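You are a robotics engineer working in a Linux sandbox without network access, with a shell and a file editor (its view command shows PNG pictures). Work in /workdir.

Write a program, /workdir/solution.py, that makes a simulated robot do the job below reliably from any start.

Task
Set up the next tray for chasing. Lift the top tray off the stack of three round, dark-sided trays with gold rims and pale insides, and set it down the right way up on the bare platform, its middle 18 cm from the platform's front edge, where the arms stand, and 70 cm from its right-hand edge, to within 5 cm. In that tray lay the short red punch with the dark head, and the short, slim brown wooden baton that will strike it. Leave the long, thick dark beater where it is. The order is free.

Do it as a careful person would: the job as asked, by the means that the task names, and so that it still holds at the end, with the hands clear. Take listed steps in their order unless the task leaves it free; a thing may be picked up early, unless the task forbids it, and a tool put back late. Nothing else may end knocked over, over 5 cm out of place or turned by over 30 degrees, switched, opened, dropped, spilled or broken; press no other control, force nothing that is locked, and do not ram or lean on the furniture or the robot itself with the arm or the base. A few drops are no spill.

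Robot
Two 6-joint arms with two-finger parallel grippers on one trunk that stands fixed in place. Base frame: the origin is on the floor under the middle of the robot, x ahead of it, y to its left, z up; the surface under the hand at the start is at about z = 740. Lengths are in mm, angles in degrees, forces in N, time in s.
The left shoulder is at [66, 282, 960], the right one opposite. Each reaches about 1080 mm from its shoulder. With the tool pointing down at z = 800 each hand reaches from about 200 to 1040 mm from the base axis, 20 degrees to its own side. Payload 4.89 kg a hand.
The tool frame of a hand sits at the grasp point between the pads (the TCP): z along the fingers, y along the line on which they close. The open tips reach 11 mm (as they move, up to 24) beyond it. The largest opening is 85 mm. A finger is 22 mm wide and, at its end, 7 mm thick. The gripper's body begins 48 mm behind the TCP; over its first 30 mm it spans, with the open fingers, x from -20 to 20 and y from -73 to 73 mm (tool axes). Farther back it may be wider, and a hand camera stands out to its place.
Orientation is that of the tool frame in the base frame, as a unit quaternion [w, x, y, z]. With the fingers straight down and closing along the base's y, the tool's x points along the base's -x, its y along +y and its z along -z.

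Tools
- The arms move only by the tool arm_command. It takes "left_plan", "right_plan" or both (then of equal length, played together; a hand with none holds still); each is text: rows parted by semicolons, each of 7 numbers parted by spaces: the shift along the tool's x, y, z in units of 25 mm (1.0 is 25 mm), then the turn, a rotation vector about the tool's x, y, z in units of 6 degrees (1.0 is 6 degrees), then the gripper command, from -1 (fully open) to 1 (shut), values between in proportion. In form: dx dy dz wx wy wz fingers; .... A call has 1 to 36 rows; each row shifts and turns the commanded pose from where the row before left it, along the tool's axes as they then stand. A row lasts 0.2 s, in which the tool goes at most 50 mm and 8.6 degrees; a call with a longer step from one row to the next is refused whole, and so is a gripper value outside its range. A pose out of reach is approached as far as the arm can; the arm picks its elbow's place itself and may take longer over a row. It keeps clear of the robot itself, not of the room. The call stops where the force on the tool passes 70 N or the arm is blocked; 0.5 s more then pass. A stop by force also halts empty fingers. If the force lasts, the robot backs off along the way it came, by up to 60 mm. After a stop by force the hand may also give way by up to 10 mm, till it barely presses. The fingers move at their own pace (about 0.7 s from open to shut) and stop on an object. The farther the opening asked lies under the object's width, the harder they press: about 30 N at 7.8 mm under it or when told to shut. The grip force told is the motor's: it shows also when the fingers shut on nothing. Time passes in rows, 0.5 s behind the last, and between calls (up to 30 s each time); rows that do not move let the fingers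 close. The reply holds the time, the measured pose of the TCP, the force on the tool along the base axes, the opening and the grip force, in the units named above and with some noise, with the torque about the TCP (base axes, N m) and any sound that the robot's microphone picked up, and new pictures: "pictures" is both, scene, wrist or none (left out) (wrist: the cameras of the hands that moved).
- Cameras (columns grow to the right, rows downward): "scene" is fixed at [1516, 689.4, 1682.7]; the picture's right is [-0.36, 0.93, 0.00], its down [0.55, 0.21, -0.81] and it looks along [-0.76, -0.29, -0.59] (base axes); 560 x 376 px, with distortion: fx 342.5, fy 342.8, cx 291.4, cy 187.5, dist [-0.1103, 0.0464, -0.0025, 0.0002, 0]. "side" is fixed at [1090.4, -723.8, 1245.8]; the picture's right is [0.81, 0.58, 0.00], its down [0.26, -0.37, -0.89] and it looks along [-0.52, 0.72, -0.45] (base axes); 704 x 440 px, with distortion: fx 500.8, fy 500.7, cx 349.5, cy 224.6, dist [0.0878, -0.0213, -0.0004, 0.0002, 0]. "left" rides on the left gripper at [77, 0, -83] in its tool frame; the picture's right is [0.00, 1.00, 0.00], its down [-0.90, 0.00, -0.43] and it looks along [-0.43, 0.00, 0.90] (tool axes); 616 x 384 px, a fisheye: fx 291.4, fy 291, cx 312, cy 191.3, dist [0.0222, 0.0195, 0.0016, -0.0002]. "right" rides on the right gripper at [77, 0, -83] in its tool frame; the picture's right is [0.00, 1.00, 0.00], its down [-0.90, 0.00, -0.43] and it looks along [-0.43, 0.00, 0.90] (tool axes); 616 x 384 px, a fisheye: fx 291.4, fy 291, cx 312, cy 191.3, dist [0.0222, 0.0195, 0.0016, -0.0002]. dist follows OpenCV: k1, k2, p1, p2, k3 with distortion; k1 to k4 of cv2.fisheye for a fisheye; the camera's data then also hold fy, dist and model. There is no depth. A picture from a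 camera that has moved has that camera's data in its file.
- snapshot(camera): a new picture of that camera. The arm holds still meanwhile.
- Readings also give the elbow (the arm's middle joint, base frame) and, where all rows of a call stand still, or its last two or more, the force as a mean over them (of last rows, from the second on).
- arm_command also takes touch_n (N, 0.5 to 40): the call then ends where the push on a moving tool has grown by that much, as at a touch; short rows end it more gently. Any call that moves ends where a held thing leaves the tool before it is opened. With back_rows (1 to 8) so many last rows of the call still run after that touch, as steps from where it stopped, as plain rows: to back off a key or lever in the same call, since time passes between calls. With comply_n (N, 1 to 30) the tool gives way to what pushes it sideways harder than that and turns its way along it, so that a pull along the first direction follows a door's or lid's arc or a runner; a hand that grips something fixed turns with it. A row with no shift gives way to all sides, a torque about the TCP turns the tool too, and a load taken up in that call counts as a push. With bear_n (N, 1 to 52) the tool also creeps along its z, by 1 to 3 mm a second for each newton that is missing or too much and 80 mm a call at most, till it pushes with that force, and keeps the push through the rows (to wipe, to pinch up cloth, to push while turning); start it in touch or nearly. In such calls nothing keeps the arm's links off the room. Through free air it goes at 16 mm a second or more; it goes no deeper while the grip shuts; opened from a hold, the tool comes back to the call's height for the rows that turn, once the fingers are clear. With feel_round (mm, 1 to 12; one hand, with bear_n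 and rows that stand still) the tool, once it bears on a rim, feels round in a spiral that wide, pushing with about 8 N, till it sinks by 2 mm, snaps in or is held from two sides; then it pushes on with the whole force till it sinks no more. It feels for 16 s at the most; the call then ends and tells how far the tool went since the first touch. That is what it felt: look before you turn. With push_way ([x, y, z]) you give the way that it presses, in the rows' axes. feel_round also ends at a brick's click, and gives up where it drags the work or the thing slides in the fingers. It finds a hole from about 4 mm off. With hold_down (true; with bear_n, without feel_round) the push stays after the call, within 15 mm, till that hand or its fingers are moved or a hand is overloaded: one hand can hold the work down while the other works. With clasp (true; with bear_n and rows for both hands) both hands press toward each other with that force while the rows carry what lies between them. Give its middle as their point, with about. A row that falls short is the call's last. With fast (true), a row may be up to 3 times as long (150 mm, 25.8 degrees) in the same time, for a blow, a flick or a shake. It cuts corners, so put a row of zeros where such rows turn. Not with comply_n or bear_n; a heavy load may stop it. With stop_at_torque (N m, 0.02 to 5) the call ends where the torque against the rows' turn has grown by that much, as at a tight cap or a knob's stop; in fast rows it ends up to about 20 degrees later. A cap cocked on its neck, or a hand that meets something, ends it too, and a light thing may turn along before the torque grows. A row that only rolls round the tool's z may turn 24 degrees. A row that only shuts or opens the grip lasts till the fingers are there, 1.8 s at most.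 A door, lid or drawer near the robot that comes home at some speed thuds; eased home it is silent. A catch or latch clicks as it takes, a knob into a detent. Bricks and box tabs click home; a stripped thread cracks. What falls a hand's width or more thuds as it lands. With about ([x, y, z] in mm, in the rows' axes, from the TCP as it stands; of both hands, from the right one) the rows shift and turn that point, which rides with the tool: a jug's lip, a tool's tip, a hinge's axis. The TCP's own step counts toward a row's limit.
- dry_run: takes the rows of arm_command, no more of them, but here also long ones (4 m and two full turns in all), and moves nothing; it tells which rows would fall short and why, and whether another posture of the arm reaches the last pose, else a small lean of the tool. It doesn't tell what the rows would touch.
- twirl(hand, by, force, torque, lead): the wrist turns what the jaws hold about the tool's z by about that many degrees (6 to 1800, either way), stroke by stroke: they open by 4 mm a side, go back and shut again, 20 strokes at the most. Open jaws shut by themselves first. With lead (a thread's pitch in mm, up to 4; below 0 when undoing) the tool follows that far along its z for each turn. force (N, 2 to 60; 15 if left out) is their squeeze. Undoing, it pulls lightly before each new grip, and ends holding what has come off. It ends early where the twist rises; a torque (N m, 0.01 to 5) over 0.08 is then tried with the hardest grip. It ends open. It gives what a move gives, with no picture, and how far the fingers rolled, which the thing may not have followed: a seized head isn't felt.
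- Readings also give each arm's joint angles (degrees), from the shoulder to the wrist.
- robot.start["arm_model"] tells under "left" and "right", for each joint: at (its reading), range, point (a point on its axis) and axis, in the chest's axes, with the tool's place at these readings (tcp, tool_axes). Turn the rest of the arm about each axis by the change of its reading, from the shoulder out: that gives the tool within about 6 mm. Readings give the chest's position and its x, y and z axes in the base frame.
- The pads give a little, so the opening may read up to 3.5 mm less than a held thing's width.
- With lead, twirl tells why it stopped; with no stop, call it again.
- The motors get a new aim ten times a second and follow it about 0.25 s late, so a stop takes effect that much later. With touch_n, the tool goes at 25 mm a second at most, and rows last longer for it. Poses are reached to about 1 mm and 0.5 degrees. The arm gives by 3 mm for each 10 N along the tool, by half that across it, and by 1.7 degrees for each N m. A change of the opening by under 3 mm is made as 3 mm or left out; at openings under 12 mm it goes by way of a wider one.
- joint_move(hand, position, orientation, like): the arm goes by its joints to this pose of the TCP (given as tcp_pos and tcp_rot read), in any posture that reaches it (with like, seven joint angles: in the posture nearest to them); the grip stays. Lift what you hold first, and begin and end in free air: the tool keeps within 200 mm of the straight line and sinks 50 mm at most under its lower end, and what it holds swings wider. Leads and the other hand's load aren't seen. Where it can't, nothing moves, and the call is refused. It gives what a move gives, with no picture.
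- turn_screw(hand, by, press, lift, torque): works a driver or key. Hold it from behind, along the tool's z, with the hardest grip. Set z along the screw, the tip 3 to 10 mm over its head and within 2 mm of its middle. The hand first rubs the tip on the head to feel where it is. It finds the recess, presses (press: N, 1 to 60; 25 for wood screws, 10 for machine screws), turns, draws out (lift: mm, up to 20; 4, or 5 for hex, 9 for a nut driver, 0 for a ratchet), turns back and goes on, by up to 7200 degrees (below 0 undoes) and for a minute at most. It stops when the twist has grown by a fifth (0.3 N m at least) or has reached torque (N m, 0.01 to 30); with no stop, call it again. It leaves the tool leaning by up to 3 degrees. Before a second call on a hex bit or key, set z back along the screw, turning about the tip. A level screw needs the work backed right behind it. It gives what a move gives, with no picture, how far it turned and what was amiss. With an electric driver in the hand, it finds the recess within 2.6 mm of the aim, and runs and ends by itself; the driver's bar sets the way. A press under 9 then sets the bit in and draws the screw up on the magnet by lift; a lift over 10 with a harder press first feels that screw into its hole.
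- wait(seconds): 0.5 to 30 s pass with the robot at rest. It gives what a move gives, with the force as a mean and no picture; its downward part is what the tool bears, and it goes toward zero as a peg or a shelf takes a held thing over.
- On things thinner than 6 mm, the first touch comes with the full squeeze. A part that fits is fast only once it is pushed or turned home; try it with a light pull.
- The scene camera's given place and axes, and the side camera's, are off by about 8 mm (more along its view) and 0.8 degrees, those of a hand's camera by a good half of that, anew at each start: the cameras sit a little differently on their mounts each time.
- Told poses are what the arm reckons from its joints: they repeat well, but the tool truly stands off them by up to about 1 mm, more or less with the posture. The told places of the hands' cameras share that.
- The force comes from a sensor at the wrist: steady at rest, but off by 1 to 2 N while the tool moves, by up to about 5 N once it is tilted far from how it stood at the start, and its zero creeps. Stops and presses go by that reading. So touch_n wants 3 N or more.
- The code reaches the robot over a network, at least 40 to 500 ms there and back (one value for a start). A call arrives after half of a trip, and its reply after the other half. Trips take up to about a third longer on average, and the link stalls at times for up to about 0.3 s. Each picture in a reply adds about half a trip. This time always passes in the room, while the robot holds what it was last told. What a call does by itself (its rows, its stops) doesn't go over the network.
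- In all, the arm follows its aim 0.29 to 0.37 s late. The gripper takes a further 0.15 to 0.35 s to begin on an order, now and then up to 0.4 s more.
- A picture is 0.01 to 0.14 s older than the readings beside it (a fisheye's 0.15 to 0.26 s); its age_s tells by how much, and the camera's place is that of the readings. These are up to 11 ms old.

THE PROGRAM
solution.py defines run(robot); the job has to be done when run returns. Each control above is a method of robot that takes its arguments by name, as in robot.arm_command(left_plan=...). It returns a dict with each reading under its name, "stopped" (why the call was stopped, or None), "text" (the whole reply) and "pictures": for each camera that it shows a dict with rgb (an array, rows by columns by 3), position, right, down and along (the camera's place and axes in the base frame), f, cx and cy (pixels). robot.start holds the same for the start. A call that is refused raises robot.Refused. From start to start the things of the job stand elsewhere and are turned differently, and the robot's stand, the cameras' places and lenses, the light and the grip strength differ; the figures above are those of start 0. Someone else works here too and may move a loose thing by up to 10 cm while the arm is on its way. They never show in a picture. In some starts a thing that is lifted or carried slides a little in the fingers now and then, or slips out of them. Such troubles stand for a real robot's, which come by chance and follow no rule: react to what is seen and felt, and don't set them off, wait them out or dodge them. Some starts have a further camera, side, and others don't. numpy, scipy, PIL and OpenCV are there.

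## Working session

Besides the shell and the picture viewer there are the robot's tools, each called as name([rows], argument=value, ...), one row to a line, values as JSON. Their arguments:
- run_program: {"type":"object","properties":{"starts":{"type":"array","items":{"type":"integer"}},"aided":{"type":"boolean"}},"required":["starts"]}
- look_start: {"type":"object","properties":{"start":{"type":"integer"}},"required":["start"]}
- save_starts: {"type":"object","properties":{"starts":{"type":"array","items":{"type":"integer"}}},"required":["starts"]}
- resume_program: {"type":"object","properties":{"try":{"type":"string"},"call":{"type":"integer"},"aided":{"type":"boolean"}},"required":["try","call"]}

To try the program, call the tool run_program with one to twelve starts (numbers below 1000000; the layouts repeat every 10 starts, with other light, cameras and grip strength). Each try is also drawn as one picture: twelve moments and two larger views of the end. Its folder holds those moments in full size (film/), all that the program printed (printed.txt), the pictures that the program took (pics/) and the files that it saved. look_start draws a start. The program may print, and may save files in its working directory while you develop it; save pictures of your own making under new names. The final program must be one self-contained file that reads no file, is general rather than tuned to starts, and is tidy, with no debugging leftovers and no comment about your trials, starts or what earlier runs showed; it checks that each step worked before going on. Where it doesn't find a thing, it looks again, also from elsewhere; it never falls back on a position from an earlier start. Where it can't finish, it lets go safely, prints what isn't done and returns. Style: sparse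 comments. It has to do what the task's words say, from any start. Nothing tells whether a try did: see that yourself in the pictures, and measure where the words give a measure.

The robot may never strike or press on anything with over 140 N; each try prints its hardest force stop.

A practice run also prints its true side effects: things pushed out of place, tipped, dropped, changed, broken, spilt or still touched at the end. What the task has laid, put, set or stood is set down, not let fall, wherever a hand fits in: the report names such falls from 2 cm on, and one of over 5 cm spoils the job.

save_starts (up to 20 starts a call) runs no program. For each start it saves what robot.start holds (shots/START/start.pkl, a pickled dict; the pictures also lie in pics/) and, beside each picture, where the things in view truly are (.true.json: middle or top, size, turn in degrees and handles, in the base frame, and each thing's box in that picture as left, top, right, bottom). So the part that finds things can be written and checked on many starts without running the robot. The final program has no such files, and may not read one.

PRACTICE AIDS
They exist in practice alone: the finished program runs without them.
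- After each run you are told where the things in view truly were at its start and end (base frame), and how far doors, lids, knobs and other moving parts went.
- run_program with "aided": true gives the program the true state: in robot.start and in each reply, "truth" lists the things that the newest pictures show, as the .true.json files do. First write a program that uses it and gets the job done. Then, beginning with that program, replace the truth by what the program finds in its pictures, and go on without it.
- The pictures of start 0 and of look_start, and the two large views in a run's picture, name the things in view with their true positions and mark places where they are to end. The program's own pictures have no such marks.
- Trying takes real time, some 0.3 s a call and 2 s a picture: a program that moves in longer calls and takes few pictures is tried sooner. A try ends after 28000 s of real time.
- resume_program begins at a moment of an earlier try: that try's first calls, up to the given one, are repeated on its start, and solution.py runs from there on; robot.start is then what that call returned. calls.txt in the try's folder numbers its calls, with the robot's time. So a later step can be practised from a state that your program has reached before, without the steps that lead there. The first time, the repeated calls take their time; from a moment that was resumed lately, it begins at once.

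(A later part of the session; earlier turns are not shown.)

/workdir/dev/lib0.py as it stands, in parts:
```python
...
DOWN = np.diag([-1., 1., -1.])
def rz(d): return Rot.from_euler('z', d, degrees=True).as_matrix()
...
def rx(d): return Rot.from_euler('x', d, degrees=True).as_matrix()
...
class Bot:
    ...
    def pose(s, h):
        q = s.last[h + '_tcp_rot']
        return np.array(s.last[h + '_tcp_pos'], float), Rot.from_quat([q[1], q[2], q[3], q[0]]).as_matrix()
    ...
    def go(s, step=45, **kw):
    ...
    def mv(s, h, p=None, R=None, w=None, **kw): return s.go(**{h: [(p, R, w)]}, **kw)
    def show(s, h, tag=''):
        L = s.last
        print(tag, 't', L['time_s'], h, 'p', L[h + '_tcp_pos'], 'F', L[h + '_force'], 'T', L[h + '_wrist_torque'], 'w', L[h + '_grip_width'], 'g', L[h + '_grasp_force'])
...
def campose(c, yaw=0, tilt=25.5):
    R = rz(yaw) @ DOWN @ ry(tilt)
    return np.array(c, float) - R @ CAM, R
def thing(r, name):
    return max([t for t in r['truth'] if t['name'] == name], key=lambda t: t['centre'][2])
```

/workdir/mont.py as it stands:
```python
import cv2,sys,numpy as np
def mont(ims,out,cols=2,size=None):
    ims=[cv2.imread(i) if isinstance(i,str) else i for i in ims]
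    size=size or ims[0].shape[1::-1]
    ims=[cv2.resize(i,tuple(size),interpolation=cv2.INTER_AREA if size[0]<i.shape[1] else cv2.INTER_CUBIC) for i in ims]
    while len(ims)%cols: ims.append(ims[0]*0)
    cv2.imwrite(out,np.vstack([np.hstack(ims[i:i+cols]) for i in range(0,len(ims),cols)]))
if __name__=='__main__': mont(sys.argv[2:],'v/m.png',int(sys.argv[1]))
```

View /workdir/v/m.png

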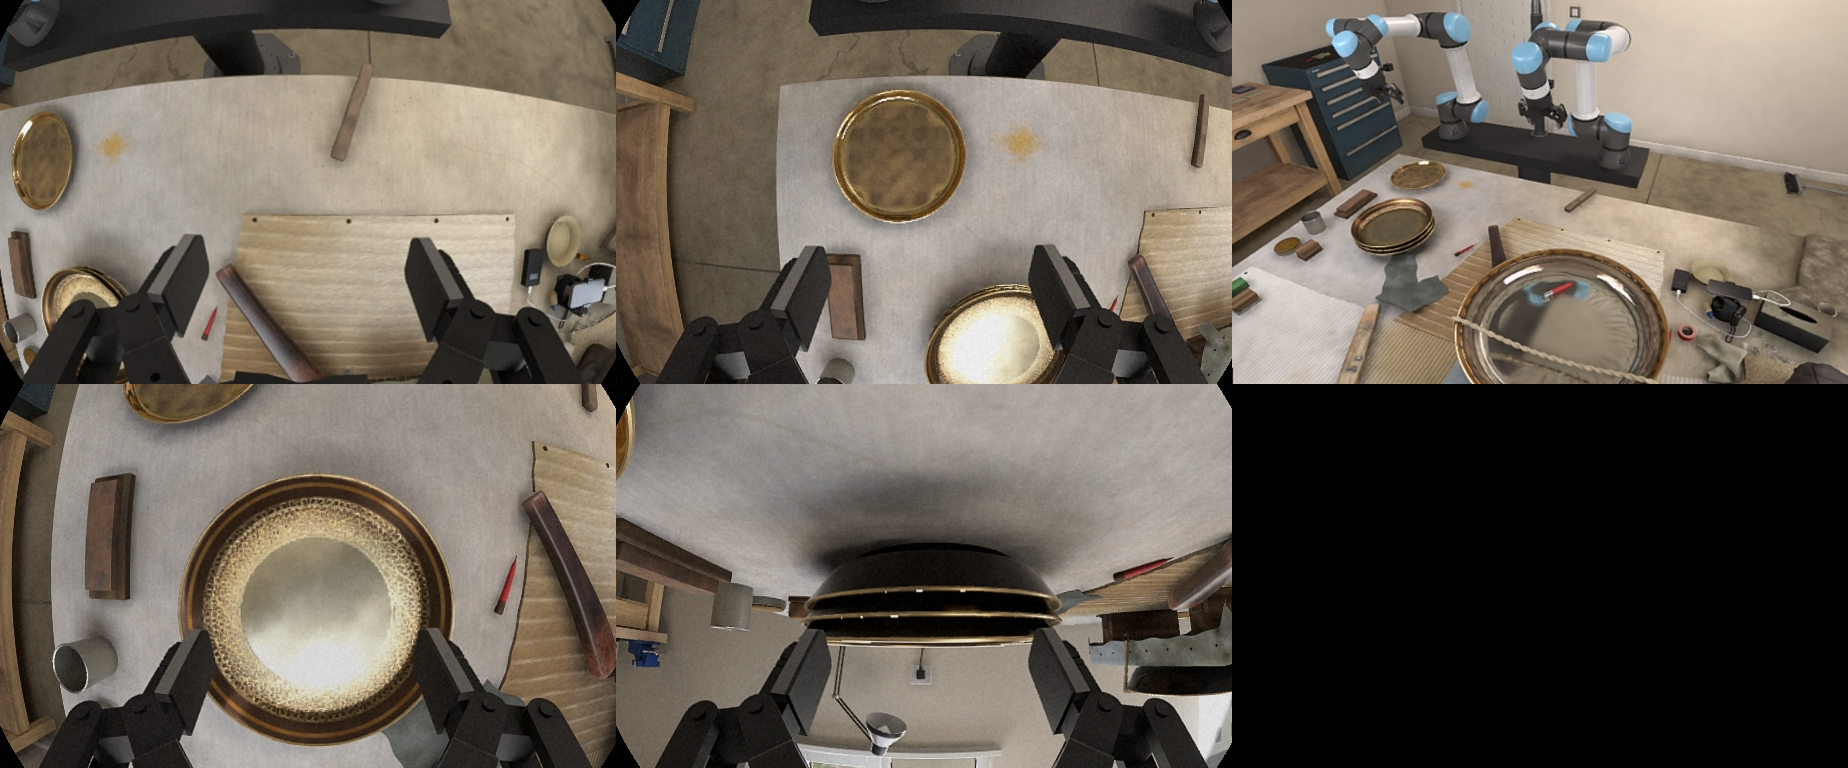

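```bash
cd /workdir; cat > dev/e2.py <<'E'
def rimpose(c, az, h, depth, lean=34):
    s = 1 if h=='left' else -1
    R = rz(az) @ rx(-s*lean) @ DOWN
    out = rz(az) @ np.array([0, s, 0.])
    return np.array(c) + out*139.5 + [0,0,-1] + R[:,2]*(depth-24), R
def run(robot):
    b = Bot(robot); H=('left','right')
    t = thing(robot.start,'black footed tray')
    c = np.array([*t['centre'][:2], 825.]); az=15
    goal = np.array([c[0]-346, c[1]+265, 791])
    def both(c,az,d,w,**kw):
        b.go(**{h:[(*rimpose(c,az,h,d),w)] for h in H},**kw)
        for h in H: b.show(h)
    both(c+[0,0,120],az,-25,26)
    both(c,az,-25,26,pictures='wrist')
    print(b.last['text'])
    both(c,az,11,26,step=3,touch_n=4,pictures='wrist')
    b.go(left=[(None,None,0)],right=[(None,None,0)],pictures='wrist')
    for h in H: b.show(h,'shut')
    robot.snapshot(camera='side')
    both(c+[0,0,10],az,11,0,step=3)
    both(c+[0,0,50],az,11,0,step=8,pictures='wrist')
    robot.snapshot(camera='side')
    both(goal+[0,0,84],az,11,0,step=20)
    both(goal+[0,0,10],az,11,0,step=10)
    both(goal+[0,0,-1],az,11,0,step=2)
    robot.snapshot(camera='side')
    b.go(left=[(None,None,26)],right=[(None,None,26)])
    both(goal,az,-30,26,step=8)
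    both(goal+[0,0,150],az,-30,85)
    b.go(left=[([450,420,1100],DOWN,85)], right=[(*campose([goal[0],goal[1],1100]),85)],pictures='wrist')
    # single-handed
    b.mv('right', *rimpose(goal+[0,0,100],0,'right',-30),26)
    b.mv('right', *rimpose(goal,0,'right',-30),26)
    for d in (11,28):
        b.mv('right', *rimpose(goal,0,'right',d),26,step=3,touch_n=4)
        b.mv('right', w=0); b.show('right','single')
        b.mv('right', *rimpose(goal+[0,0,25],0,'right',d),step=4); b.show('right','up')
        print([t for t in robot.snapshot(camera='side')['truth'] if 'black' in t['name']])
        b.mv('right', *rimpose(goal,0,'right',d),step=4); b.show('right','down')
        b.mv('right', w=26)
    b.mv('right', *rimpose(goal,0,'right',-60),26)
E
cat dev/lib0.py dev/e2.py > solution.py
```

```text
(no output)
```

run_program(starts=[2], aided=true)

```text
start 2: the program ran to its end; ended at 55 s after 31 calls; force stops 0; side effects: none; picture: runs/003_start2/film.png
truly, at the start (base frame, mm): black footed tray middle [846.0, -245.0, 799.0], turned 0.0 degrees; platform front strip top [453.0, 485.0, 740.0], turned -90.0 degrees; short red punch middle [816.0, 28.0, 744.0], turned 66.0 degrees; short wooden baton middle [401.0, 281.0, 751.0], turned 48.0 degrees; black footed tray middle [847.0, -242.0, 782.0], turned -45.0 degrees; black footed tray middle [848.0, -240.0, 765.0], turned -90.0 degrees; tarnished brass plate middle [475.0, -430.0, 751.0], turned -90.0 degrees
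truly, at the end (base frame, mm): black footed tray middle [538.0, -62.0, 765.0], turned 0.0 degrees; platform front strip top [453.0, 485.0, 740.0], turned -90.0 degrees; short red punch middle [816.0, 28.0, 744.0], turned 66.0 degrees; short wooden baton middle [401.0, 281.0, 751.0], turned 48.0 degrees; tarnished brass plate middle [475.0, -430.0, 751.0], turned -90.0 degrees; black footed tray middle [847.0, -242.0, 782.0], turned -45.0 degrees; black footed tray middle [848.0, -240.0, 765.0], turned -90.0 degrees
.0
 t 18.3 right p [532.2, -129.4, 883.6] F [0.5, 12.9, -2.1] T [0.23, 0.11, -0.65] w 4.1 g 26.9
 t 20.6 left p [462.0, 161.7, 811.1] F [1.3, -21.2, -2.4] T [-0.02, -0.17, -0.69] w 4.1 g 26.9
 t 20.6 right p [537.1, -119.8, 810.9] F [-1.1, 20.6, -1.5] T [0.17, 0.11, -0.63] w 4.4 g 27.3
 t 22.6 left p [462.7, 160.7, 801.5] F [1.5, -22.6, 3.0] T [-0.15, -0.21, -0.62] w 4.1 g 26.6
 t 22.6 right p [537.9, -120.7, 802.1] F [-3.6, 22.2, 2.3] T [0.29, 0.09, -0.62] w 4.1 g 27.1
 t 26.7 left p [456.3, 189.4, 834.2] F [0.5, -1.4, -0.3] T [0.19, 0.01, -0.04] w 25.9 g 0.0
 t 26.7 right p [544.8, -151.1, 835.2] F [-0.4, 0.1, -0.4] T [0.04, -0.07, -0.01] w 25.9 g 0.1
 t 28.9 left p [456.1, 183.7, 985.0] F [0.0, -1.1, -0.6] T [0.13, -0.05, -0.01] w 85.1 g 0.0
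 t 28.9 right p [543.2, -142.9, 984.1] F [-0.7, -0.1, -0.5] T [0.07, -0.11, -0.03] w 84.7 g 0.1
single t 39.2 right p [499.2, -127.4, 800.4] F [-0.2, -0.2, 0.7] T [-0.01, -0.07, 0.03] w 0.0 g 24.1
up t 41.3 right p [500.7, -126.3, 826.3] F [0.0, 0.0, -0.3] T [0.04, -0.06, 0.01] w 0.0 g 24.3
[{'name': 'black footed tray', 'centre': [538.0, -62.0, 765.0], 'size': [283.0, 283.0, 51.0], 'yaw': 0.0, 'tilt': 0, 'foot_top_z': [740.0, 791.0]}, {'name': 'black footed tray', 'centre': [847.0, -242.0, 782.0], 'size': [283.0, 283.0, 51.0], 'yaw': -45.0, 'tilt': 0, 'foot_top_z': [757.0, 808.0]}, {'name': 'black footed tray', 'centre': [848.0, -240.0, 765.0], 'size': [283.0, 283.0, 51.0], 'yaw': -90.0, 'tilt': 0, 'foot_top_z': [740.0, 791.0]}]
down t 43.5 right p [499.5, -126.7, 801.1] F [-0.2, 0.0, -0.1] T [0.04, -0.08, 0.02] w 0.0 g 24.4
STOP stopped in row 6 (right hand): the force on the tool changed by as much as was asked; the commanded pose now lies on the row's line, as far along as the tool got
single t 48.5 right p [499.9, -117.6, 786.6] F [0.0, 0.0, -0.1] T [0.04, -0.06, 0.02] w 0.0 g 24.1
up t 50.7 right p [500.2, -117.7, 811.1] F [-0.2, 0.3, -0.4] T [0.02, -0.06, 0.0] w 0.0 g 23.7
[{'name': 'black footed tray', 'centre': [538.0, -62.0, 765.0], 'size': [283.0, 283.0, 51.0], 'yaw': 0.0, 'tilt': 0, 'foot_top_z': [740.0, 791.0]}, {'name': 'black footed tray', 'centre': [847.0, -242.0, 782.0], 'size': [283.0, 283.0, 51.0], 'yaw': -45.0, 'tilt': 0, 'foot_top_z': [757.0, 808.0]}, {'name': 'black footed tray', 'centre': [848.0, -240.0, 765.0], 'size': [283.0, 283.0, 51.0], 'yaw': -90.0, 'tilt': 0, 'foot_top_z': [740.0, 791.0]}]
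down t 52.9 right p [500.3, -117.5, 787.0] F [-0.1, 0.5, 0.2] T [-0.05, -0.06, 0.03] w 0.0 g 24.5
```

```bash
cd /workdir; head -42 runs/003_start2/printed.txt | cut -c1-250; ls runs/003_start2/pics/*.png; python3 mont.py 3 $(ls runs/003_start2/pics/*.png | tail -n +5)
```

```text
 t 3.0 left p [802.7, -83.7, 984.6] F [0.3, -1.0, -0.7] T [0.1, -0.02, -0.01] w 25.9 g 0.1
 t 3.0 right p [889.7, -406.5, 983.9] F [-0.3, 0.2, -0.2] T [0.01, -0.08, 0.02] w 25.5 g 0.0
 t 4.2 left p [803.8, -83.7, 865.5] F [0.3, -0.9, 0.7] T [0.19, 0.02, -0.02] w 25.9 g 0.0
 t 4.2 right p [889.2, -406.3, 865.5] F [0.0, 0.0, 0.2] T [0.01, -0.05, 0.03] w 25.5 g 0.0
time_s: 4.2
left_tcp_pos: [803.8, -83.7, 865.5]
left_tcp_rot: [0.041, -0.127, 0.947, -0.291]
left_force: [0.3, -0.9, 0.7]
left_wrist_torque: [0.19, 0.02, -0.02]
left_grip_width: 25.9
left_grasp_force: 0.0
left_joint angles: [18.2, 54.3, 0.0, 62.6, 137.7, 62.2, 38.6]
left_elbow: [385.9, 306.0, 1208.0]
right_tcp_pos: [889.2, -406.3, 865.5]
right_tcp_rot: [-0.039, -0.126, 0.947, 0.291]
right_force: [0.0, 0.0, 0.2]
right_wrist_torque: [0.01, -0.05, 0.03]
right_grip_width: 25.5
right_grasp_force: 0.0
right_joint angles: [-16.6, 63.4, 0.0, 34.1, 77.8, 61.5, -36.8]
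right_elbow: [426.1, -522.0, 1150.1]
left joints allow a turn about the tool's z of: [210.0, -130.0]
right joints allow a turn about the tool's z of: [210.0, -130.0]
chest position: [-0.3, -0.1, 960.0]
chest axes: [[1.0, 0.0, 0.0002], [0.0, 1.0, 0.0], [-0.0002, 0.0, 1.0]]
 t 7.7 left p [807.1, -102.5, 834.1] F [0.0, -1.3, 1.0] T [0.27, -0.02, 0.02] w 25.9 g 0.1
 t 7.7 right p [884.1, -386.7, 835.4] F [-0.2, 0.2, -0.4] T [0.02, -0.07, 0.02] w 25.5 g 0.0
shut t 9.3 left p [806.6, -104.7, 835.1] F [-2.9, -4.5, 1.3] T [0.21, -0.5, -0.39] w 3.7 g 26.0
shut t 9.3 right p [884.3, -384.7, 835.4] F [1.6, 4.7, 2.7] T [-0.01, 0.46, -0.32] w 3.7 g 26.0
 t 11.0 left p [806.6, -104.9, 842.1] F [-2.1, -8.7, -2.6] T [0.05, -0.18, -0.68] w 4.1 g 26.7
 t 11.0 right p [883.8, -385.3, 842.9] F [2.1, 8.2, -2.5] T [0.05, 0.08, -0.65] w 4.1 g 26.9
 t 12.9 left p [808.8, -104.5, 884.0] F [-1.8, -12.4, -2.7] T [0.09, -0.11, -0.71] w 4.1 g 27.4
 t 12.9 right p [884.2, -385.3, 883.9] F [1.6, 11.7, -2.8] T [0.12, 0.0, -0.69] w 4.1 g 27.4
 t 18.3 left p [454.6, 151.1, 886.6] F [-0.4, -14.5, -2.4] T [0.16, -0.13, -0.62] w 4.1 g 27.0
 t 18.3 right p [532.2, -129.4, 883.6] F [0.5, 12.9, -2.1] T [0.23, 0.11, -0.65] w 4.1 g 26.9
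 t 20.6 left p [462.0, 161.7, 811.1] F [1.3, -21.2, -2.4] T [-0.02, -0.17, -0.69] w 4.1 g 26.9
 t 20.6 right p [537.1, -119.8, 810.9] F [-1.1, 20.6, -1.5] T [0.17, 0.11, -0.63] w 4.4 g 27.3
 t 22.6 left p [462.7, 160.7, 801.5] F [1.5, -22.6, 3.0] T [-0.15, -0.21, -0.62] w 4.1 g 26.6
 t 22.6 right p [537.9, -120.7, 802.1] F [-3.6, 22.2, 2.3] T [0.29, 0.09, -0.62] w 4.1 g 27.1
 t 26.7 left p [456.3, 189.4, 834.2] F [0.5, -1.4, -0.3] T [0.19, 0.01, -0.04] w 25.9 g 0.0
 t 26.7 right p [544.8, -151.1, 835.2] F [-0.4, 0.1, -0.4] T [0.04, -0.07, -0.01] w 25.9 g 0.1
 t 28.9 left p [456.1, 183.7, 985.0] F [0.0, -1.1, -0.6] T [0.13, -0.05, -0.01] w 85.1 g 0.0
runs/003_start2/pics/000_left.png
runs/003_start2/pics/000_right.png
runs/003_start2/pics/000_scene.png
runs/003_start2/pics/000_side.png
runs/003_start2/pics/002_left.png
runs/003_start2/pics/002_right.png
runs/003_start2/pics/003_left.png
runs/003_start2/pics/003_right.png
runs/003_start2/pics/005_left.png
runs/003_start2/pics/005_right.png
runs/003_start2/pics/006_side.png
runs/003_start2/pics/008_left.png
runs/003_start2/pics/008_right.png
runs/003_start2/pics/010_side.png
runs/003_start2/pics/015_side.png
runs/003_start2/pics/020_left.png
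runs/003_start2/pics/020_right.png
runs/003_start2/pics/028_side.png
runs/003_start2/pics/036_side.png
```

View /workdir/v/m.png

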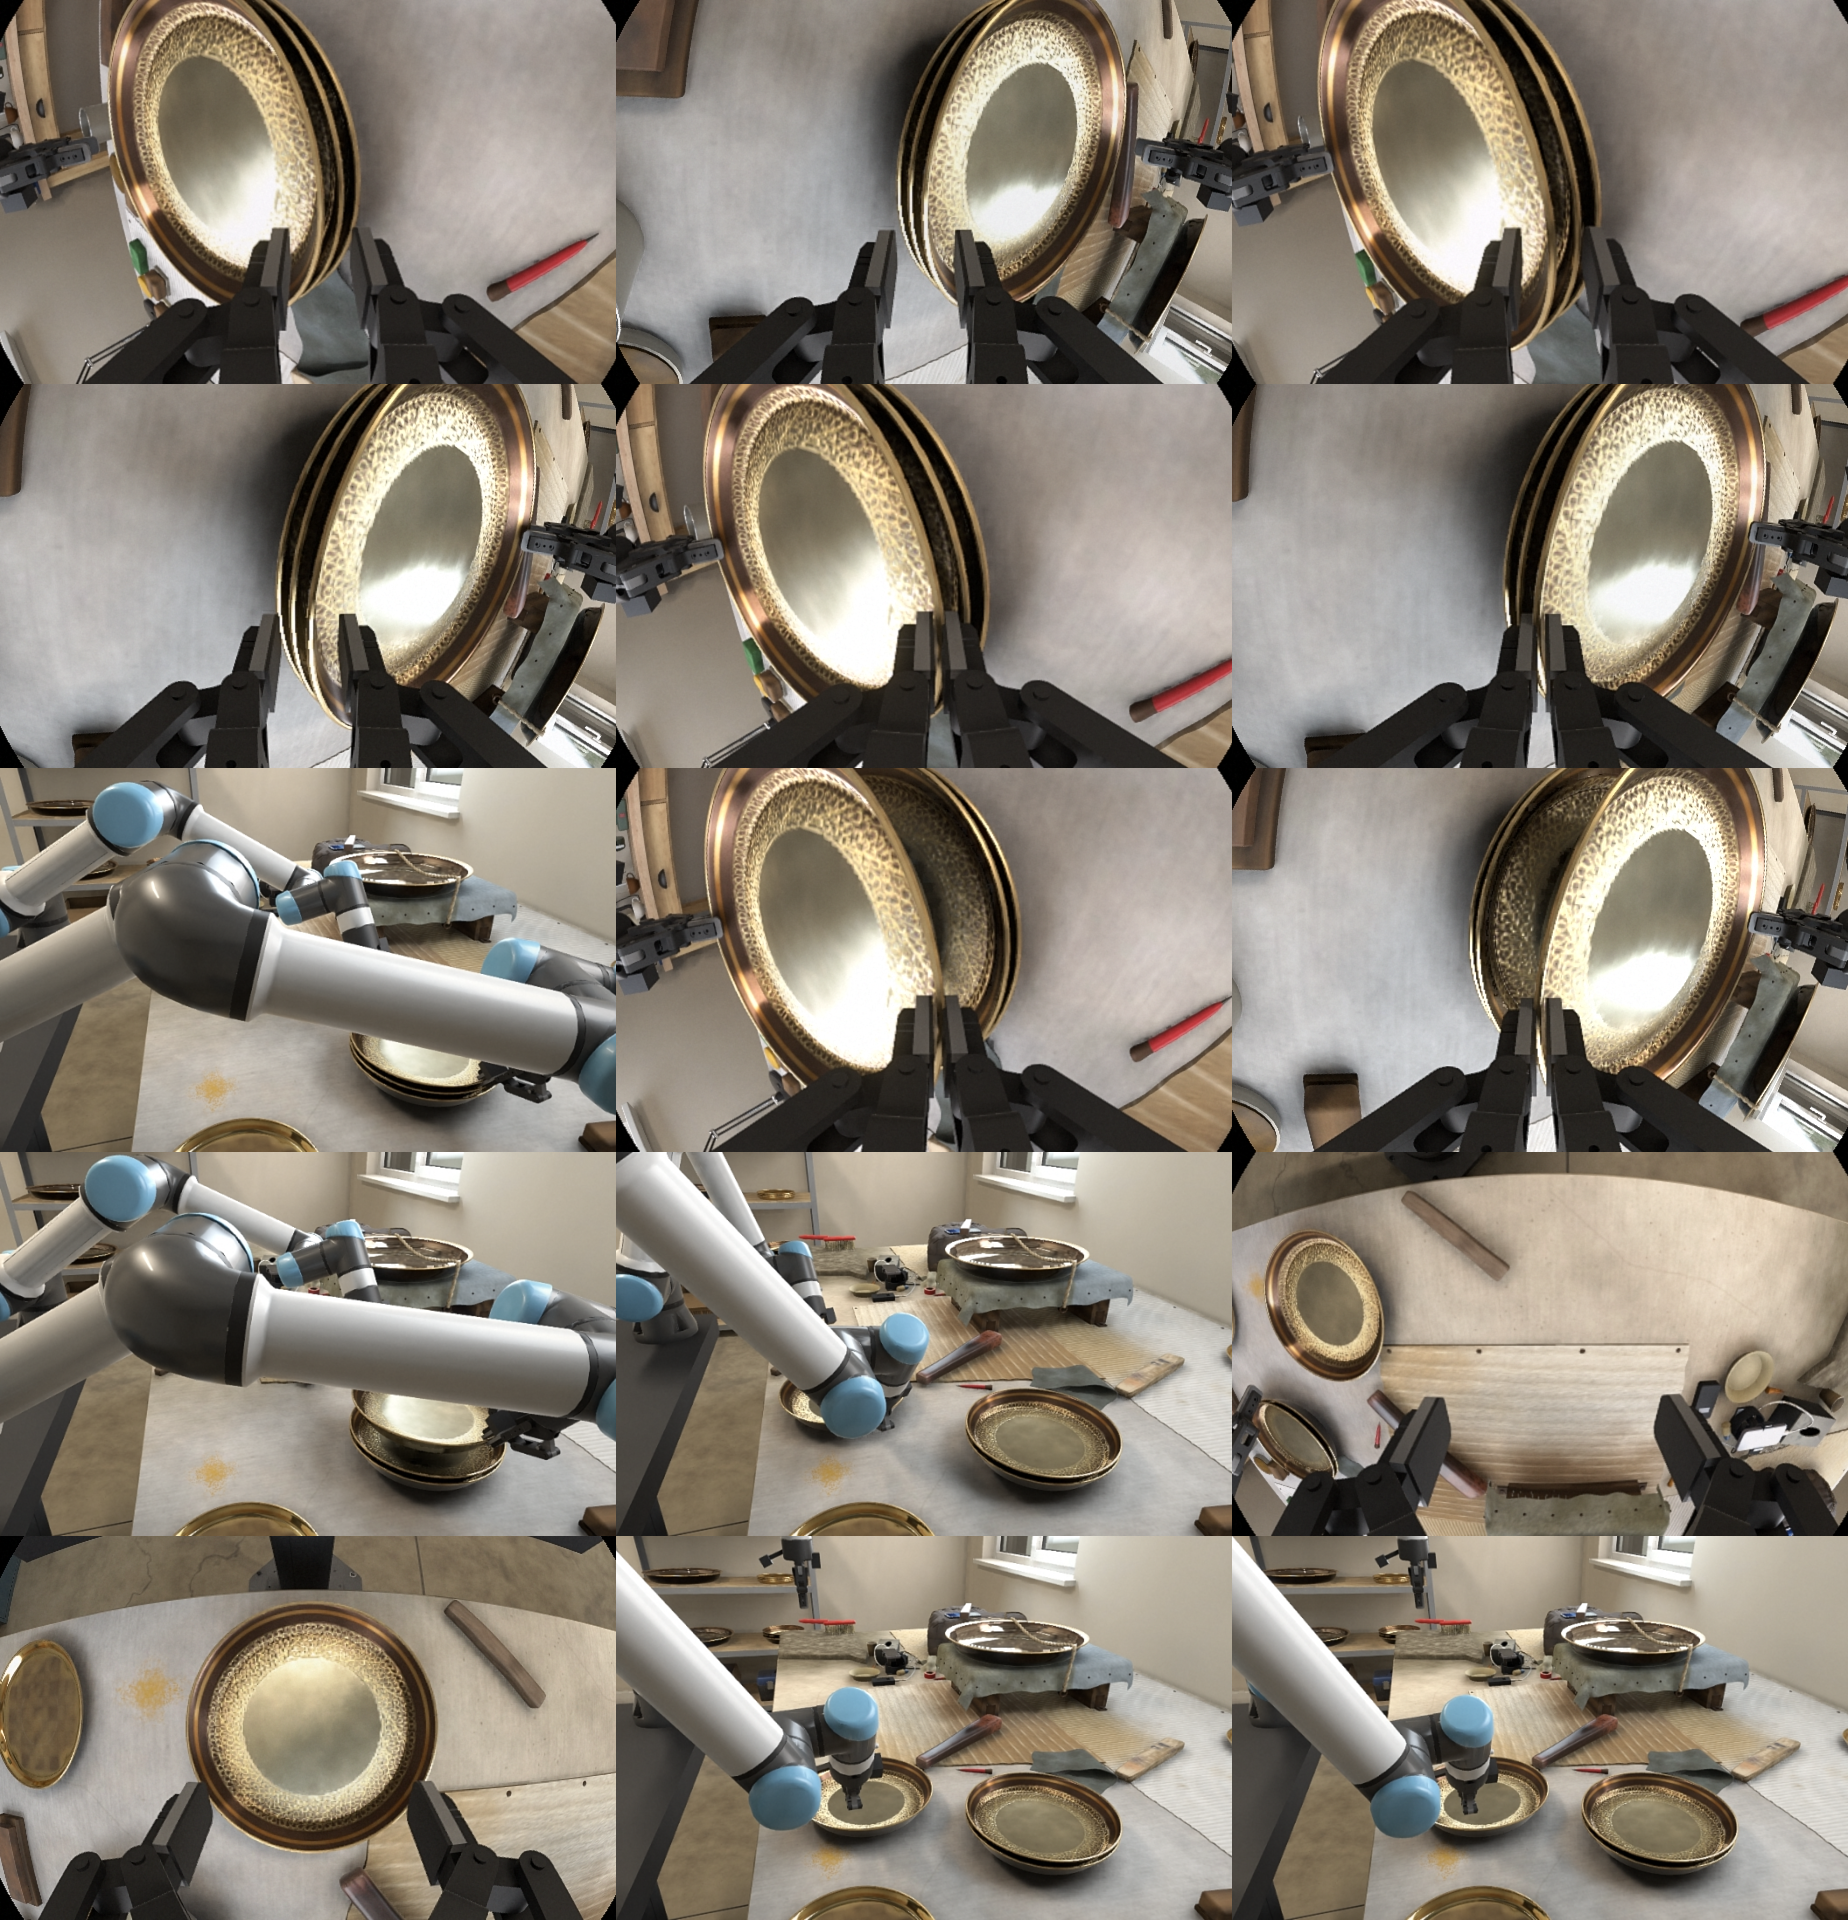

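```bash
cd /workdir; cat > dev/e3.py <<'E'
H=('left','right'); LOG=[]; TR={}
def rimpose(c, az, h, depth, lean=34):
    s = 1 if h=='left' else -1
    R = rz(az) @ rx(-s*lean) @ DOWN
    out = rz(az) @ np.array([0, s, 0.])
    return np.array(c) + out*137.5 + [0,0,-1] + R[:,2]*(depth-24), R
def run(robot):
    try: job(robot)
    finally: pickle.dump(LOG,open('log.pkl','wb'))
def job(robot):
    b = Bot(robot)
    def note(r,tag):
        LOG.append((tag,r['pictures'],r['truth']))
        for t in r['truth']:
            TR[t['name'] + ('' if 'footed' not in t['name'] or abs(t['yaw'])<20 else 'x')] = t
    def look(tag,*hs):
        note(b.go(**{h:[(None,None,None)]*2 for h in hs}, pictures='wrist'),tag)
    def tray(): t=TR['black footed tray']; return np.array([*t['centre'][:2],t['foot_top_z'][1]])
    note(robot.start,'start')
    c = tray(); goal = np.array([c[0]-346, c[1]+265, 791]); az=15
    PARK={'right':campose([480, -330, 1280]),'left':campose([480, 330, 1280])}
    b.go(**{h:[(*PARK[h],85)] for h in H}); look('survey',*H)
    b.go(right=[(*campose([600,-330,1120],65,15),85)],left=[(*campose([600,330,1120],-65,15),85)]); look('cal1',*H)
    b.go(right=[(*campose([520,-250,1100],-65,35),85)],left=[(*campose([520,250,1100],65,35),85)]); look('cal2',*H)
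    b.go(right=[(*campose([560,-280,1200],0,0),85)],left=[(*campose([560,280,1200],0,0),85)]); look('cal3',*H)
    def both(c,d,w,**kw): b.go(**{h:[(*rimpose(c,az,h,d),w)] for h in H},**kw)
    def shift(d,step):
        r=b.go(**{h:[(b.pose(h)[0]+d,None,None)] for h in H},step=step)
        for h in H: b.show(h,'carry')
        if r['stopped']: print(r['text']); look('slip',*H); note(robot.snapshot(camera='scene'),'slip'); print(TR['black footed tray'])
    b.go(right=[(*campose([c[0]-10,c[1],1110]),85)],left=[(*PARK['left'],85)]); look('stack','right'); c=tray()
    both(c+[0,0,120],-25,26); both(c,-25,26); look('pregrasp',*H); print('tray',c,tray())
    both(c,11,26,step=3,touch_n=4)
    b.go(left=[(None,None,0)],right=[(None,None,0)])
    for h in H: b.show(h,'shut')
    shift(np.array([0,0,48]),6)
    mid=lambda: sum(b.pose(h)[0] for h in H)/2-[0,0,10]
    shift((goal-mid())*[1,1,0],20)
    shift(goal-mid()+[0,0,8],10)
    shift(goal-mid()+[0,0,-1],2)
    b.go(left=[(None,None,26)],right=[(None,None,26)])
    both(goal,-30,26,step=8); both(goal+[0,0,150],-30,85)
    b.go(left=[(*PARK['left'],85)], right=[(*campose([goal[0],goal[1],1080]),85)]); look('placed','right'); print('tray',tray())
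    b.mv('right',*PARK['right'])
    for name,h,w,off in (('short wooden baton','left',60,25),('short red punch','right',32,-45)):
        look('survey2',*H)
        for z in (900,810):
            t=TR[name]; p=np.array(t['centre']); yaw=(t['yaw']+(0 if 'baton' in name else 90)+90)%180-90
            b.go(**{h:[([p[0],p[1],950],rz(yaw)@DOWN,85)]*(z==900)+[([p[0],p[1],z],rz(yaw)@DOWN,85)]}); look(name[-5:]+str(z),h); print(TR[name])
        t=TR[name]; p=np.array(t['centre']); yaw=(t['yaw']+(0 if 'baton' in name else 90)+90)%180-90
        b.mv(h,[p[0],p[1],800],rz(yaw)@DOWN,w)
        b.mv(h,[p[0],p[1],765.5],step=4,touch_n=4)
        b.mv(h,w=0); b.show(h,'shut')
        b.mv(h,[p[0],p[1],850],step=12); b.show(h,'up'); look('held',h); print(TR[name])
        c=tray()
        b.mv(h,[c[0],c[1]+off,850],DOWN,step=25); b.show(h,'over'); look('over',h); print(TR[name],tray())
        c=tray()
        b.mv(h,[c[0],c[1]+off,850],DOWN,step=25)
        b.mv(h,[c[0],c[1]+off,778],step=4,touch_n=4); b.show(h,'down')
        b.mv(h,w=b.last[h+'_grip_width']+16)
        b.mv(h,[c[0],c[1]+off,900],step=20)
        b.mv(h,*campose([c[0],c[1],1080]),85); look('laid',h)
        b.mv(h,*PARK[h])
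    look('end',*H)
E
cat dev/lib0.py dev/e3.py > solution.py
```

```text
(no output)
```

run_program(starts=[2,3,4], aided=true)

```text
start 2: the program ran to its end; ended at 124 s after 64 calls; force stops 0; side effects: none; picture: runs/004_start2/film.png
truly, at the start (base frame, mm): black footed tray middle [846.0, -245.0, 799.0], turned 0.0 degrees; platform front strip top [453.0, 485.0, 740.0], turned -90.0 degrees; short red punch middle [816.0, 28.0, 744.0], turned 66.0 degrees; short wooden baton middle [401.0, 281.0, 751.0], turned 48.0 degrees; black footed tray middle [847.0, -242.0, 782.0], turned -45.0 degrees; black footed tray middle [848.0, -240.0, 765.0], turned -90.0 degrees; tarnished brass plate middle [475.0, -430.0, 751.0], turned -90.0 degrees
truly, at the end (base frame, mm): black footed tray middle [500.0, 20.0, 765.0], turned 1.0 degrees; platform front strip top [453.0, 485.0, 740.0], turned -90.0 degrees; short red punch middle [500.0, -27.0, 761.0], turned 90.0 degrees; short wooden baton middle [500.0, 45.0, 768.0], turned 0.0 degrees; tarnished brass plate middle [475.0, -430.0, 751.0], turned -90.0 degrees
 p [462.3, 160.5, 802.6] F [-3.9, -2.0, -0.6] T [0.35, -0.27, -0.47] w 3.7 g 26.1
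carry t 41.1 right p [538.4, -120.0, 801.3] F [0.9, 1.2, 5.3] T [-0.04, 0.3, -0.44] w 3.7 g 26.0
tray [500.  20. 791.]
{'name': 'short wooden baton', 'centre': [401.0, 281.0, 751.0], 'size': [197.0, 28.0, 22.0], 'yaw': 48.0, 'tilt': 0, 'foot_top_z': [740.0, 762.0]}
{'name': 'short wooden baton', 'centre': [401.0, 281.0, 751.0], 'size': [197.0, 28.0, 22.0], 'yaw': 48.0, 'tilt': 0, 'foot_top_z': [740.0, 762.0]}
shut t 65.7 left p [401.5, 280.8, 765.4] F [-1.1, 0.0, 2.3] T [0.11, -0.18, 0.03] w 26.6 g 29.7
up t 68.0 left p [400.3, 280.3, 850.3] F [-0.5, 0.0, -0.8] T [0.01, -0.08, -0.02] w 26.6 g 30.1
{'name': 'short wooden baton', 'centre': [400.0, 280.0, 836.0], 'size': [197.0, 28.0, 22.0], 'yaw': 48.0, 'tilt': 1, 'foot_top_z': [824.0, 847.0]}
over t 72.0 left p [499.9, 45.6, 850.1] F [-0.7, 0.4, -0.7] T [-0.08, -0.08, -0.01] w 26.6 g 29.6
{'name': 'short wooden baton', 'centre': [499.0, 46.0, 836.0], 'size': [197.0, 28.0, 22.0], 'yaw': 0.0, 'tilt': 1, 'foot_top_z': [824.0, 847.0]} [500.  20. 791.]
STOP stopped in row 18 (left hand): the force on the tool changed by as much as was asked; the commanded pose now lies on the row's line, as far along as the tool got
down t 78.8 left p [500.4, 44.9, 782.6] F [-0.5, -0.5, 1.4] T [0.06, -0.13, -0.01] w 26.6 g 29.9
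{'name': 'short red punch', 'centre': [816.0, 28.0, 744.0], 'size': [13.0, 13.0, 89.0], 'yaw': 66.0, 'tilt': 88, 'foot_top_z': [736.0, 753.0]}
{'name': 'short red punch', 'centre': [816.0, 28.0, 744.0], 'size': [13.0, 13.0, 89.0], 'yaw': 66.0, 'tilt': 88, 'foot_top_z': [736.0, 753.0]}
shut t 100.7 right p [816.2, 27.4, 765.7] F [-0.2, -0.3, 0.8] T [0.04, -0.02, 0.0] w 9.6 g 29.7
up t 103.0 right p [815.6, 27.7, 848.9] F [0.5, -0.2, -0.5] T [0.03, 0.08, -0.03] w 9.6 g 29.8
{'name': 'short red punch', 'centre': [816.0, 27.0, 828.0], 'size': [13.0, 13.0, 89.0], 'yaw': 66.0, 'tilt': 88, 'foot_top_z': [819.0, 836.0]}
over t 107.5 right p [499.8, -23.6, 851.0] F [-0.1, -0.3, -0.1] T [0.04, 0.0, 0.0] w 9.6 g 29.8
{'name': 'short red punch', 'centre': [500.0, -24.0, 830.0], 'size': [13.0, 13.0, 89.0], 'yaw': 90.0, 'tilt': 88, 'foot_top_z': [821.0, 838.0]} [500.  20. 791.]
STOP stopped in row 19 (right hand): the force on the tool changed by as much as was asked; the commanded pose now lies on the row's line, as far along as the tool got
down t 114.1 right p [499.6, -26.0, 782.8] F [0.1, -0.1, 0.7] T [0.01, -0.04, 0.01] w 9.6 g 29.5

start 3: the program ran to its end; ended at 138 s after 64 calls; force stops 0; side effects: none; picture: runs/004_start3/film.png
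truly, at the start (base frame, mm): black footed tray middle [796.0, -345.0, 799.0], turned 0.0 degrees; platform front strip top [403.0, 385.0, 740.0], turned -90.0 degrees; short red punch middle [766.0, -72.0, 744.0], turned 66.0 degrees; short wooden baton middle [314.0, 334.0, 751.0], turned -78.0 degrees; dark wooden beater middle [776.0, 61.0, 766.0], turned 35.0 degrees; black footed tray middle [797.0, -342.0, 782.0], turned -45.0 degrees; tarnished brass plate middle [425.0, -530.0, 751.0], turned -90.0 degrees; black footed tray middle [798.0, -340.0, 765.0], turned -90.0 degrees; oilstone middle [700.0, -640.0, 757.0], turned 0.0 degrees
truly, at the end (base frame, mm): black footed tray middle [450.0, -79.0, 765.0], turned 1.0 degrees; platform front strip top [403.0, 385.0, 740.0], turned -90.0 degrees; short red punch middle [451.0, -124.0, 761.0], turned 90.0 degrees; short wooden baton middle [314.0, 334.0, 751.0], turned -78.0 degrees
ft p [411.6, 60.1, 803.0] F [-6.8, -2.3, 0.4] T [0.42, -0.58, -0.3] w 3.6 g 28.5
carry t 45.3 right p [488.3, -219.1, 800.2] F [-0.5, 0.1, 9.3] T [0.23, 0.43, -0.56] w 3.2 g 29.2
tray [450. -79. 791.]
{'name': 'short wooden baton', 'centre': [314.0, 334.0, 751.0], 'size': [197.0, 28.0, 22.0], 'yaw': -78.0, 'tilt': 0, 'foot_top_z': [740.0, 762.0]}
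{'name': 'short wooden baton', 'centre': [314.0, 334.0, 751.0], 'size': [197.0, 28.0, 22.0], 'yaw': -78.0, 'tilt': 0, 'foot_top_z': [740.0, 762.0]}
shut t 72.5 left p [313.9, 334.5, 789.5] F [-0.2, -0.4, 0.2] T [0.07, -0.03, 0.02] w 0.0 g 25.4
up t 74.5 left p [313.6, 333.9, 850.2] F [0.2, -0.1, -0.2] T [0.01, 0.02, -0.01] w 0.0 g 25.1
{'name': 'short wooden baton', 'centre': [314.0, 334.0, 751.0], 'size': [197.0, 28.0, 22.0], 'yaw': -78.0, 'tilt': 0, 'foot_top_z': [740.0, 762.0]}
over t 80.2 left p [448.9, -55.2, 849.5] F [0.3, 0.7, -0.8] T [-0.11, 0.05, 0.01] w 0.0 g 25.2
{'name': 'short wooden baton', 'centre': [314.0, 334.0, 751.0], 'size': [197.0, 28.0, 22.0], 'yaw': -78.0, 'tilt': 0, 'foot_top_z': [740.0, 762.0]} [450. -79. 791.]
STOP stopped in row 19 (left hand): the force on the tool changed by as much as was asked; the commanded pose now lies on the row's line, as far along as the tool got
down t 87.6 left p [449.9, -54.2, 780.9] F [0.4, 0.1, 0.1] T [0.0, 0.03, 0.02] w 0.0 g 22.6
{'name': 'short red punch', 'centre': [766.0, -72.0, 744.0], 'size': [13.0, 13.0, 89.0], 'yaw': 66.0, 'tilt': 88, 'foot_top_z': [736.0, 753.0]}
{'name': 'short red punch', 'centre': [766.0, -72.0, 744.0], 'size': [13.0, 13.0, 89.0], 'yaw': 66.0, 'tilt': 88, 'foot_top_z': [736.0, 753.0]}
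shut t 113.0 right p [766.3, -71.9, 766.0] F [0.4, 0.0, 0.1] T [-0.01, 0.06, -0.01] w 9.7 g 32.7
up t 115.5 right p [765.8, -72.3, 850.6] F [-0.2, 0.1, -0.8] T [0.01, -0.02, 0.0] w 9.7 g 32.4
{'name': 'short red punch', 'centre': [766.0, -73.0, 829.0], 'size': [13.0, 13.0, 89.0], 'yaw': 66.0, 'tilt': 88, 'foot_top_z': [820.0, 837.0]}
over t 120.3 right p [450.4, -123.9, 849.4] F [0.8, 0.0, -0.6] T [0.01, 0.11, 0.0] w 9.7 g 31.9
{'name': 'short red punch', 'centre': [450.0, -125.0, 828.0], 'size': [13.0, 13.0, 89.0], 'yaw': 90.0, 'tilt': 88, 'foot_top_z': [820.0, 836.0]} [450. -79. 791.]
STOP stopped in row 19 (right hand): the force on the tool changed by as much as was asked; the commanded pose now lies on the row's line, as far along as the tool got
down t 127.5 right p [450.2, -123.6, 782.8] F [0.4, -0.2, 0.8] T [0.06, 0.0, 0.02] w 9.7 g 32.5

start 4: the program ran to its end; ended at 142 s after 64 calls; force stops 0; side effects: none; picture: runs/004_start4/film.png
truly, at the start (base frame, mm): black footed tray middle [746.0, -244.0, 799.0], turned 0.0 degrees; platform front strip top [353.0, 485.0, 740.0], turned -90.0 degrees; short red punch middle [716.0, 28.0, 744.0], turned 66.0 degrees; short wooden baton middle [290.0, 319.0, 751.0], turned -95.0 degrees; black footed tray middle [747.0, -242.0, 782.0], turned -45.0 degrees; black footed tray middle [748.0, -240.0, 765.0], turned -90.0 degrees; dark wooden beater middle [726.0, 161.0, 766.0], turned 35.0 degrees; oilstone middle [650.0, -540.0, 757.0], turned 0.0 degrees; red graver middle [893.0, 438.0, 915.0], turned 53.0 degrees; tarnished brass plate middle [375.0, -430.0, 751.0], turned -90.0 degrees; punch tin middle [830.0, -570.0, 775.0], turned -90.0 degrees
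truly, at the end (base frame, mm): black footed tray middle [392.0, 20.0, 765.0], turned 3.0 degrees; platform front strip top [353.0, 485.0, 740.0], turned -90.0 degrees; short red punch middle [393.0, -25.0, 761.0], turned 90.0 degrees; short wooden baton middle [290.0, 319.0, 751.0], turned -95.0 degrees
0 left p [362.3, 159.7, 799.9] F [0.3, -2.8, -0.6] T [-0.02, 0.07, -0.08] w 2.7 g 24.6
carry t 47.0 right p [437.9, -118.3, 800.2] F [-2.3, 3.3, 1.5] T [0.05, -0.24, -0.17] w 2.7 g 24.8
tray [392.  20. 791.]
{'name': 'short wooden baton', 'centre': [290.0, 319.0, 751.0], 'size': [197.0, 28.0, 22.0], 'yaw': -95.0, 'tilt': 0, 'foot_top_z': [740.0, 762.0]}
{'name': 'short wooden baton', 'centre': [290.0, 319.0, 751.0], 'size': [197.0, 28.0, 22.0], 'yaw': -95.0, 'tilt': 0, 'foot_top_z': [740.0, 762.0]}
shut t 74.4 left p [289.8, 319.0, 823.3] F [0.0, 0.1, 0.3] T [0.01, 0.01, 0.0] w 0.0 g 23.4
up t 75.9 left p [289.5, 318.8, 849.7] F [-0.4, -0.4, -0.7] T [0.08, -0.06, -0.02] w 0.0 g 22.8
{'name': 'short wooden baton', 'centre': [290.0, 319.0, 751.0], 'size': [197.0, 28.0, 22.0], 'yaw': -95.0, 'tilt': 0, 'foot_top_z': [740.0, 762.0]}
over t 81.6 left p [394.5, 45.7, 849.0] F [-0.4, -0.5, 0.0] T [0.08, -0.04, 0.0] w 0.0 g 23.1
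{'name': 'short wooden baton', 'centre': [290.0, 319.0, 751.0], 'size': [197.0, 28.0, 22.0], 'yaw': -95.0, 'tilt': 0, 'foot_top_z': [740.0, 762.0]} [392.  20. 791.]
STOP stopped in row 19 (left hand): the force on the tool changed by as much as was asked; the commanded pose now lies on the row's line, as far along as the tool got
down t 90.1 left p [391.8, 45.1, 781.0] F [-0.6, -0.1, 0.5] T [0.03, -0.14, -0.01] w 0.0 g 18.9
{'name': 'short red punch', 'centre': [716.0, 28.0, 744.0], 'size': [13.0, 13.0, 89.0], 'yaw': 66.0, 'tilt': 88, 'foot_top_z': [736.0, 753.0]}
{'name': 'short red punch', 'centre': [716.0, 28.0, 744.0], 'size': [13.0, 13.0, 89.0], 'yaw': 66.0, 'tilt': 88, 'foot_top_z': [736.0, 753.0]}
shut t 115.3 right p [715.9, 28.1, 766.1] F [0.4, -0.7, 0.0] T [0.09, 0.05, 0.02] w 9.7 g 29.2
up t 117.6 right p [716.0, 28.2, 849.6] F [0.0, 0.4, -0.4] T [-0.06, 0.01, 0.0] w 9.7 g 28.9
{'name': 'short red punch', 'centre': [717.0, 28.0, 828.0], 'size': [13.0, 13.0, 89.0], 'yaw': 66.0, 'tilt': 88, 'foot_top_z': [820.0, 836.0]}
over t 122.8 right p [392.1, -24.2, 848.9] F [0.5, 0.0, -0.7] T [0.01, 0.08, 0.0] w 9.7 g 29.1
{'name': 'short red punch', 'centre': [393.0, -24.0, 827.0], 'size': [13.0, 13.0, 89.0], 'yaw': 90.0, 'tilt': 87, 'foot_top_z': [819.0, 836.0]} [392.  20. 791.]
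STOP stopped in row 18 (right hand): the force on the tool changed by as much as was asked; the commanded pose now lies on the row's line, as far along as the tool got
down t 129.9 right p [392.4, -25.2, 782.8] F [0.4, -0.4, 0.6] T [0.05, -0.01, 0.02] w 9.7 g 28.9
```

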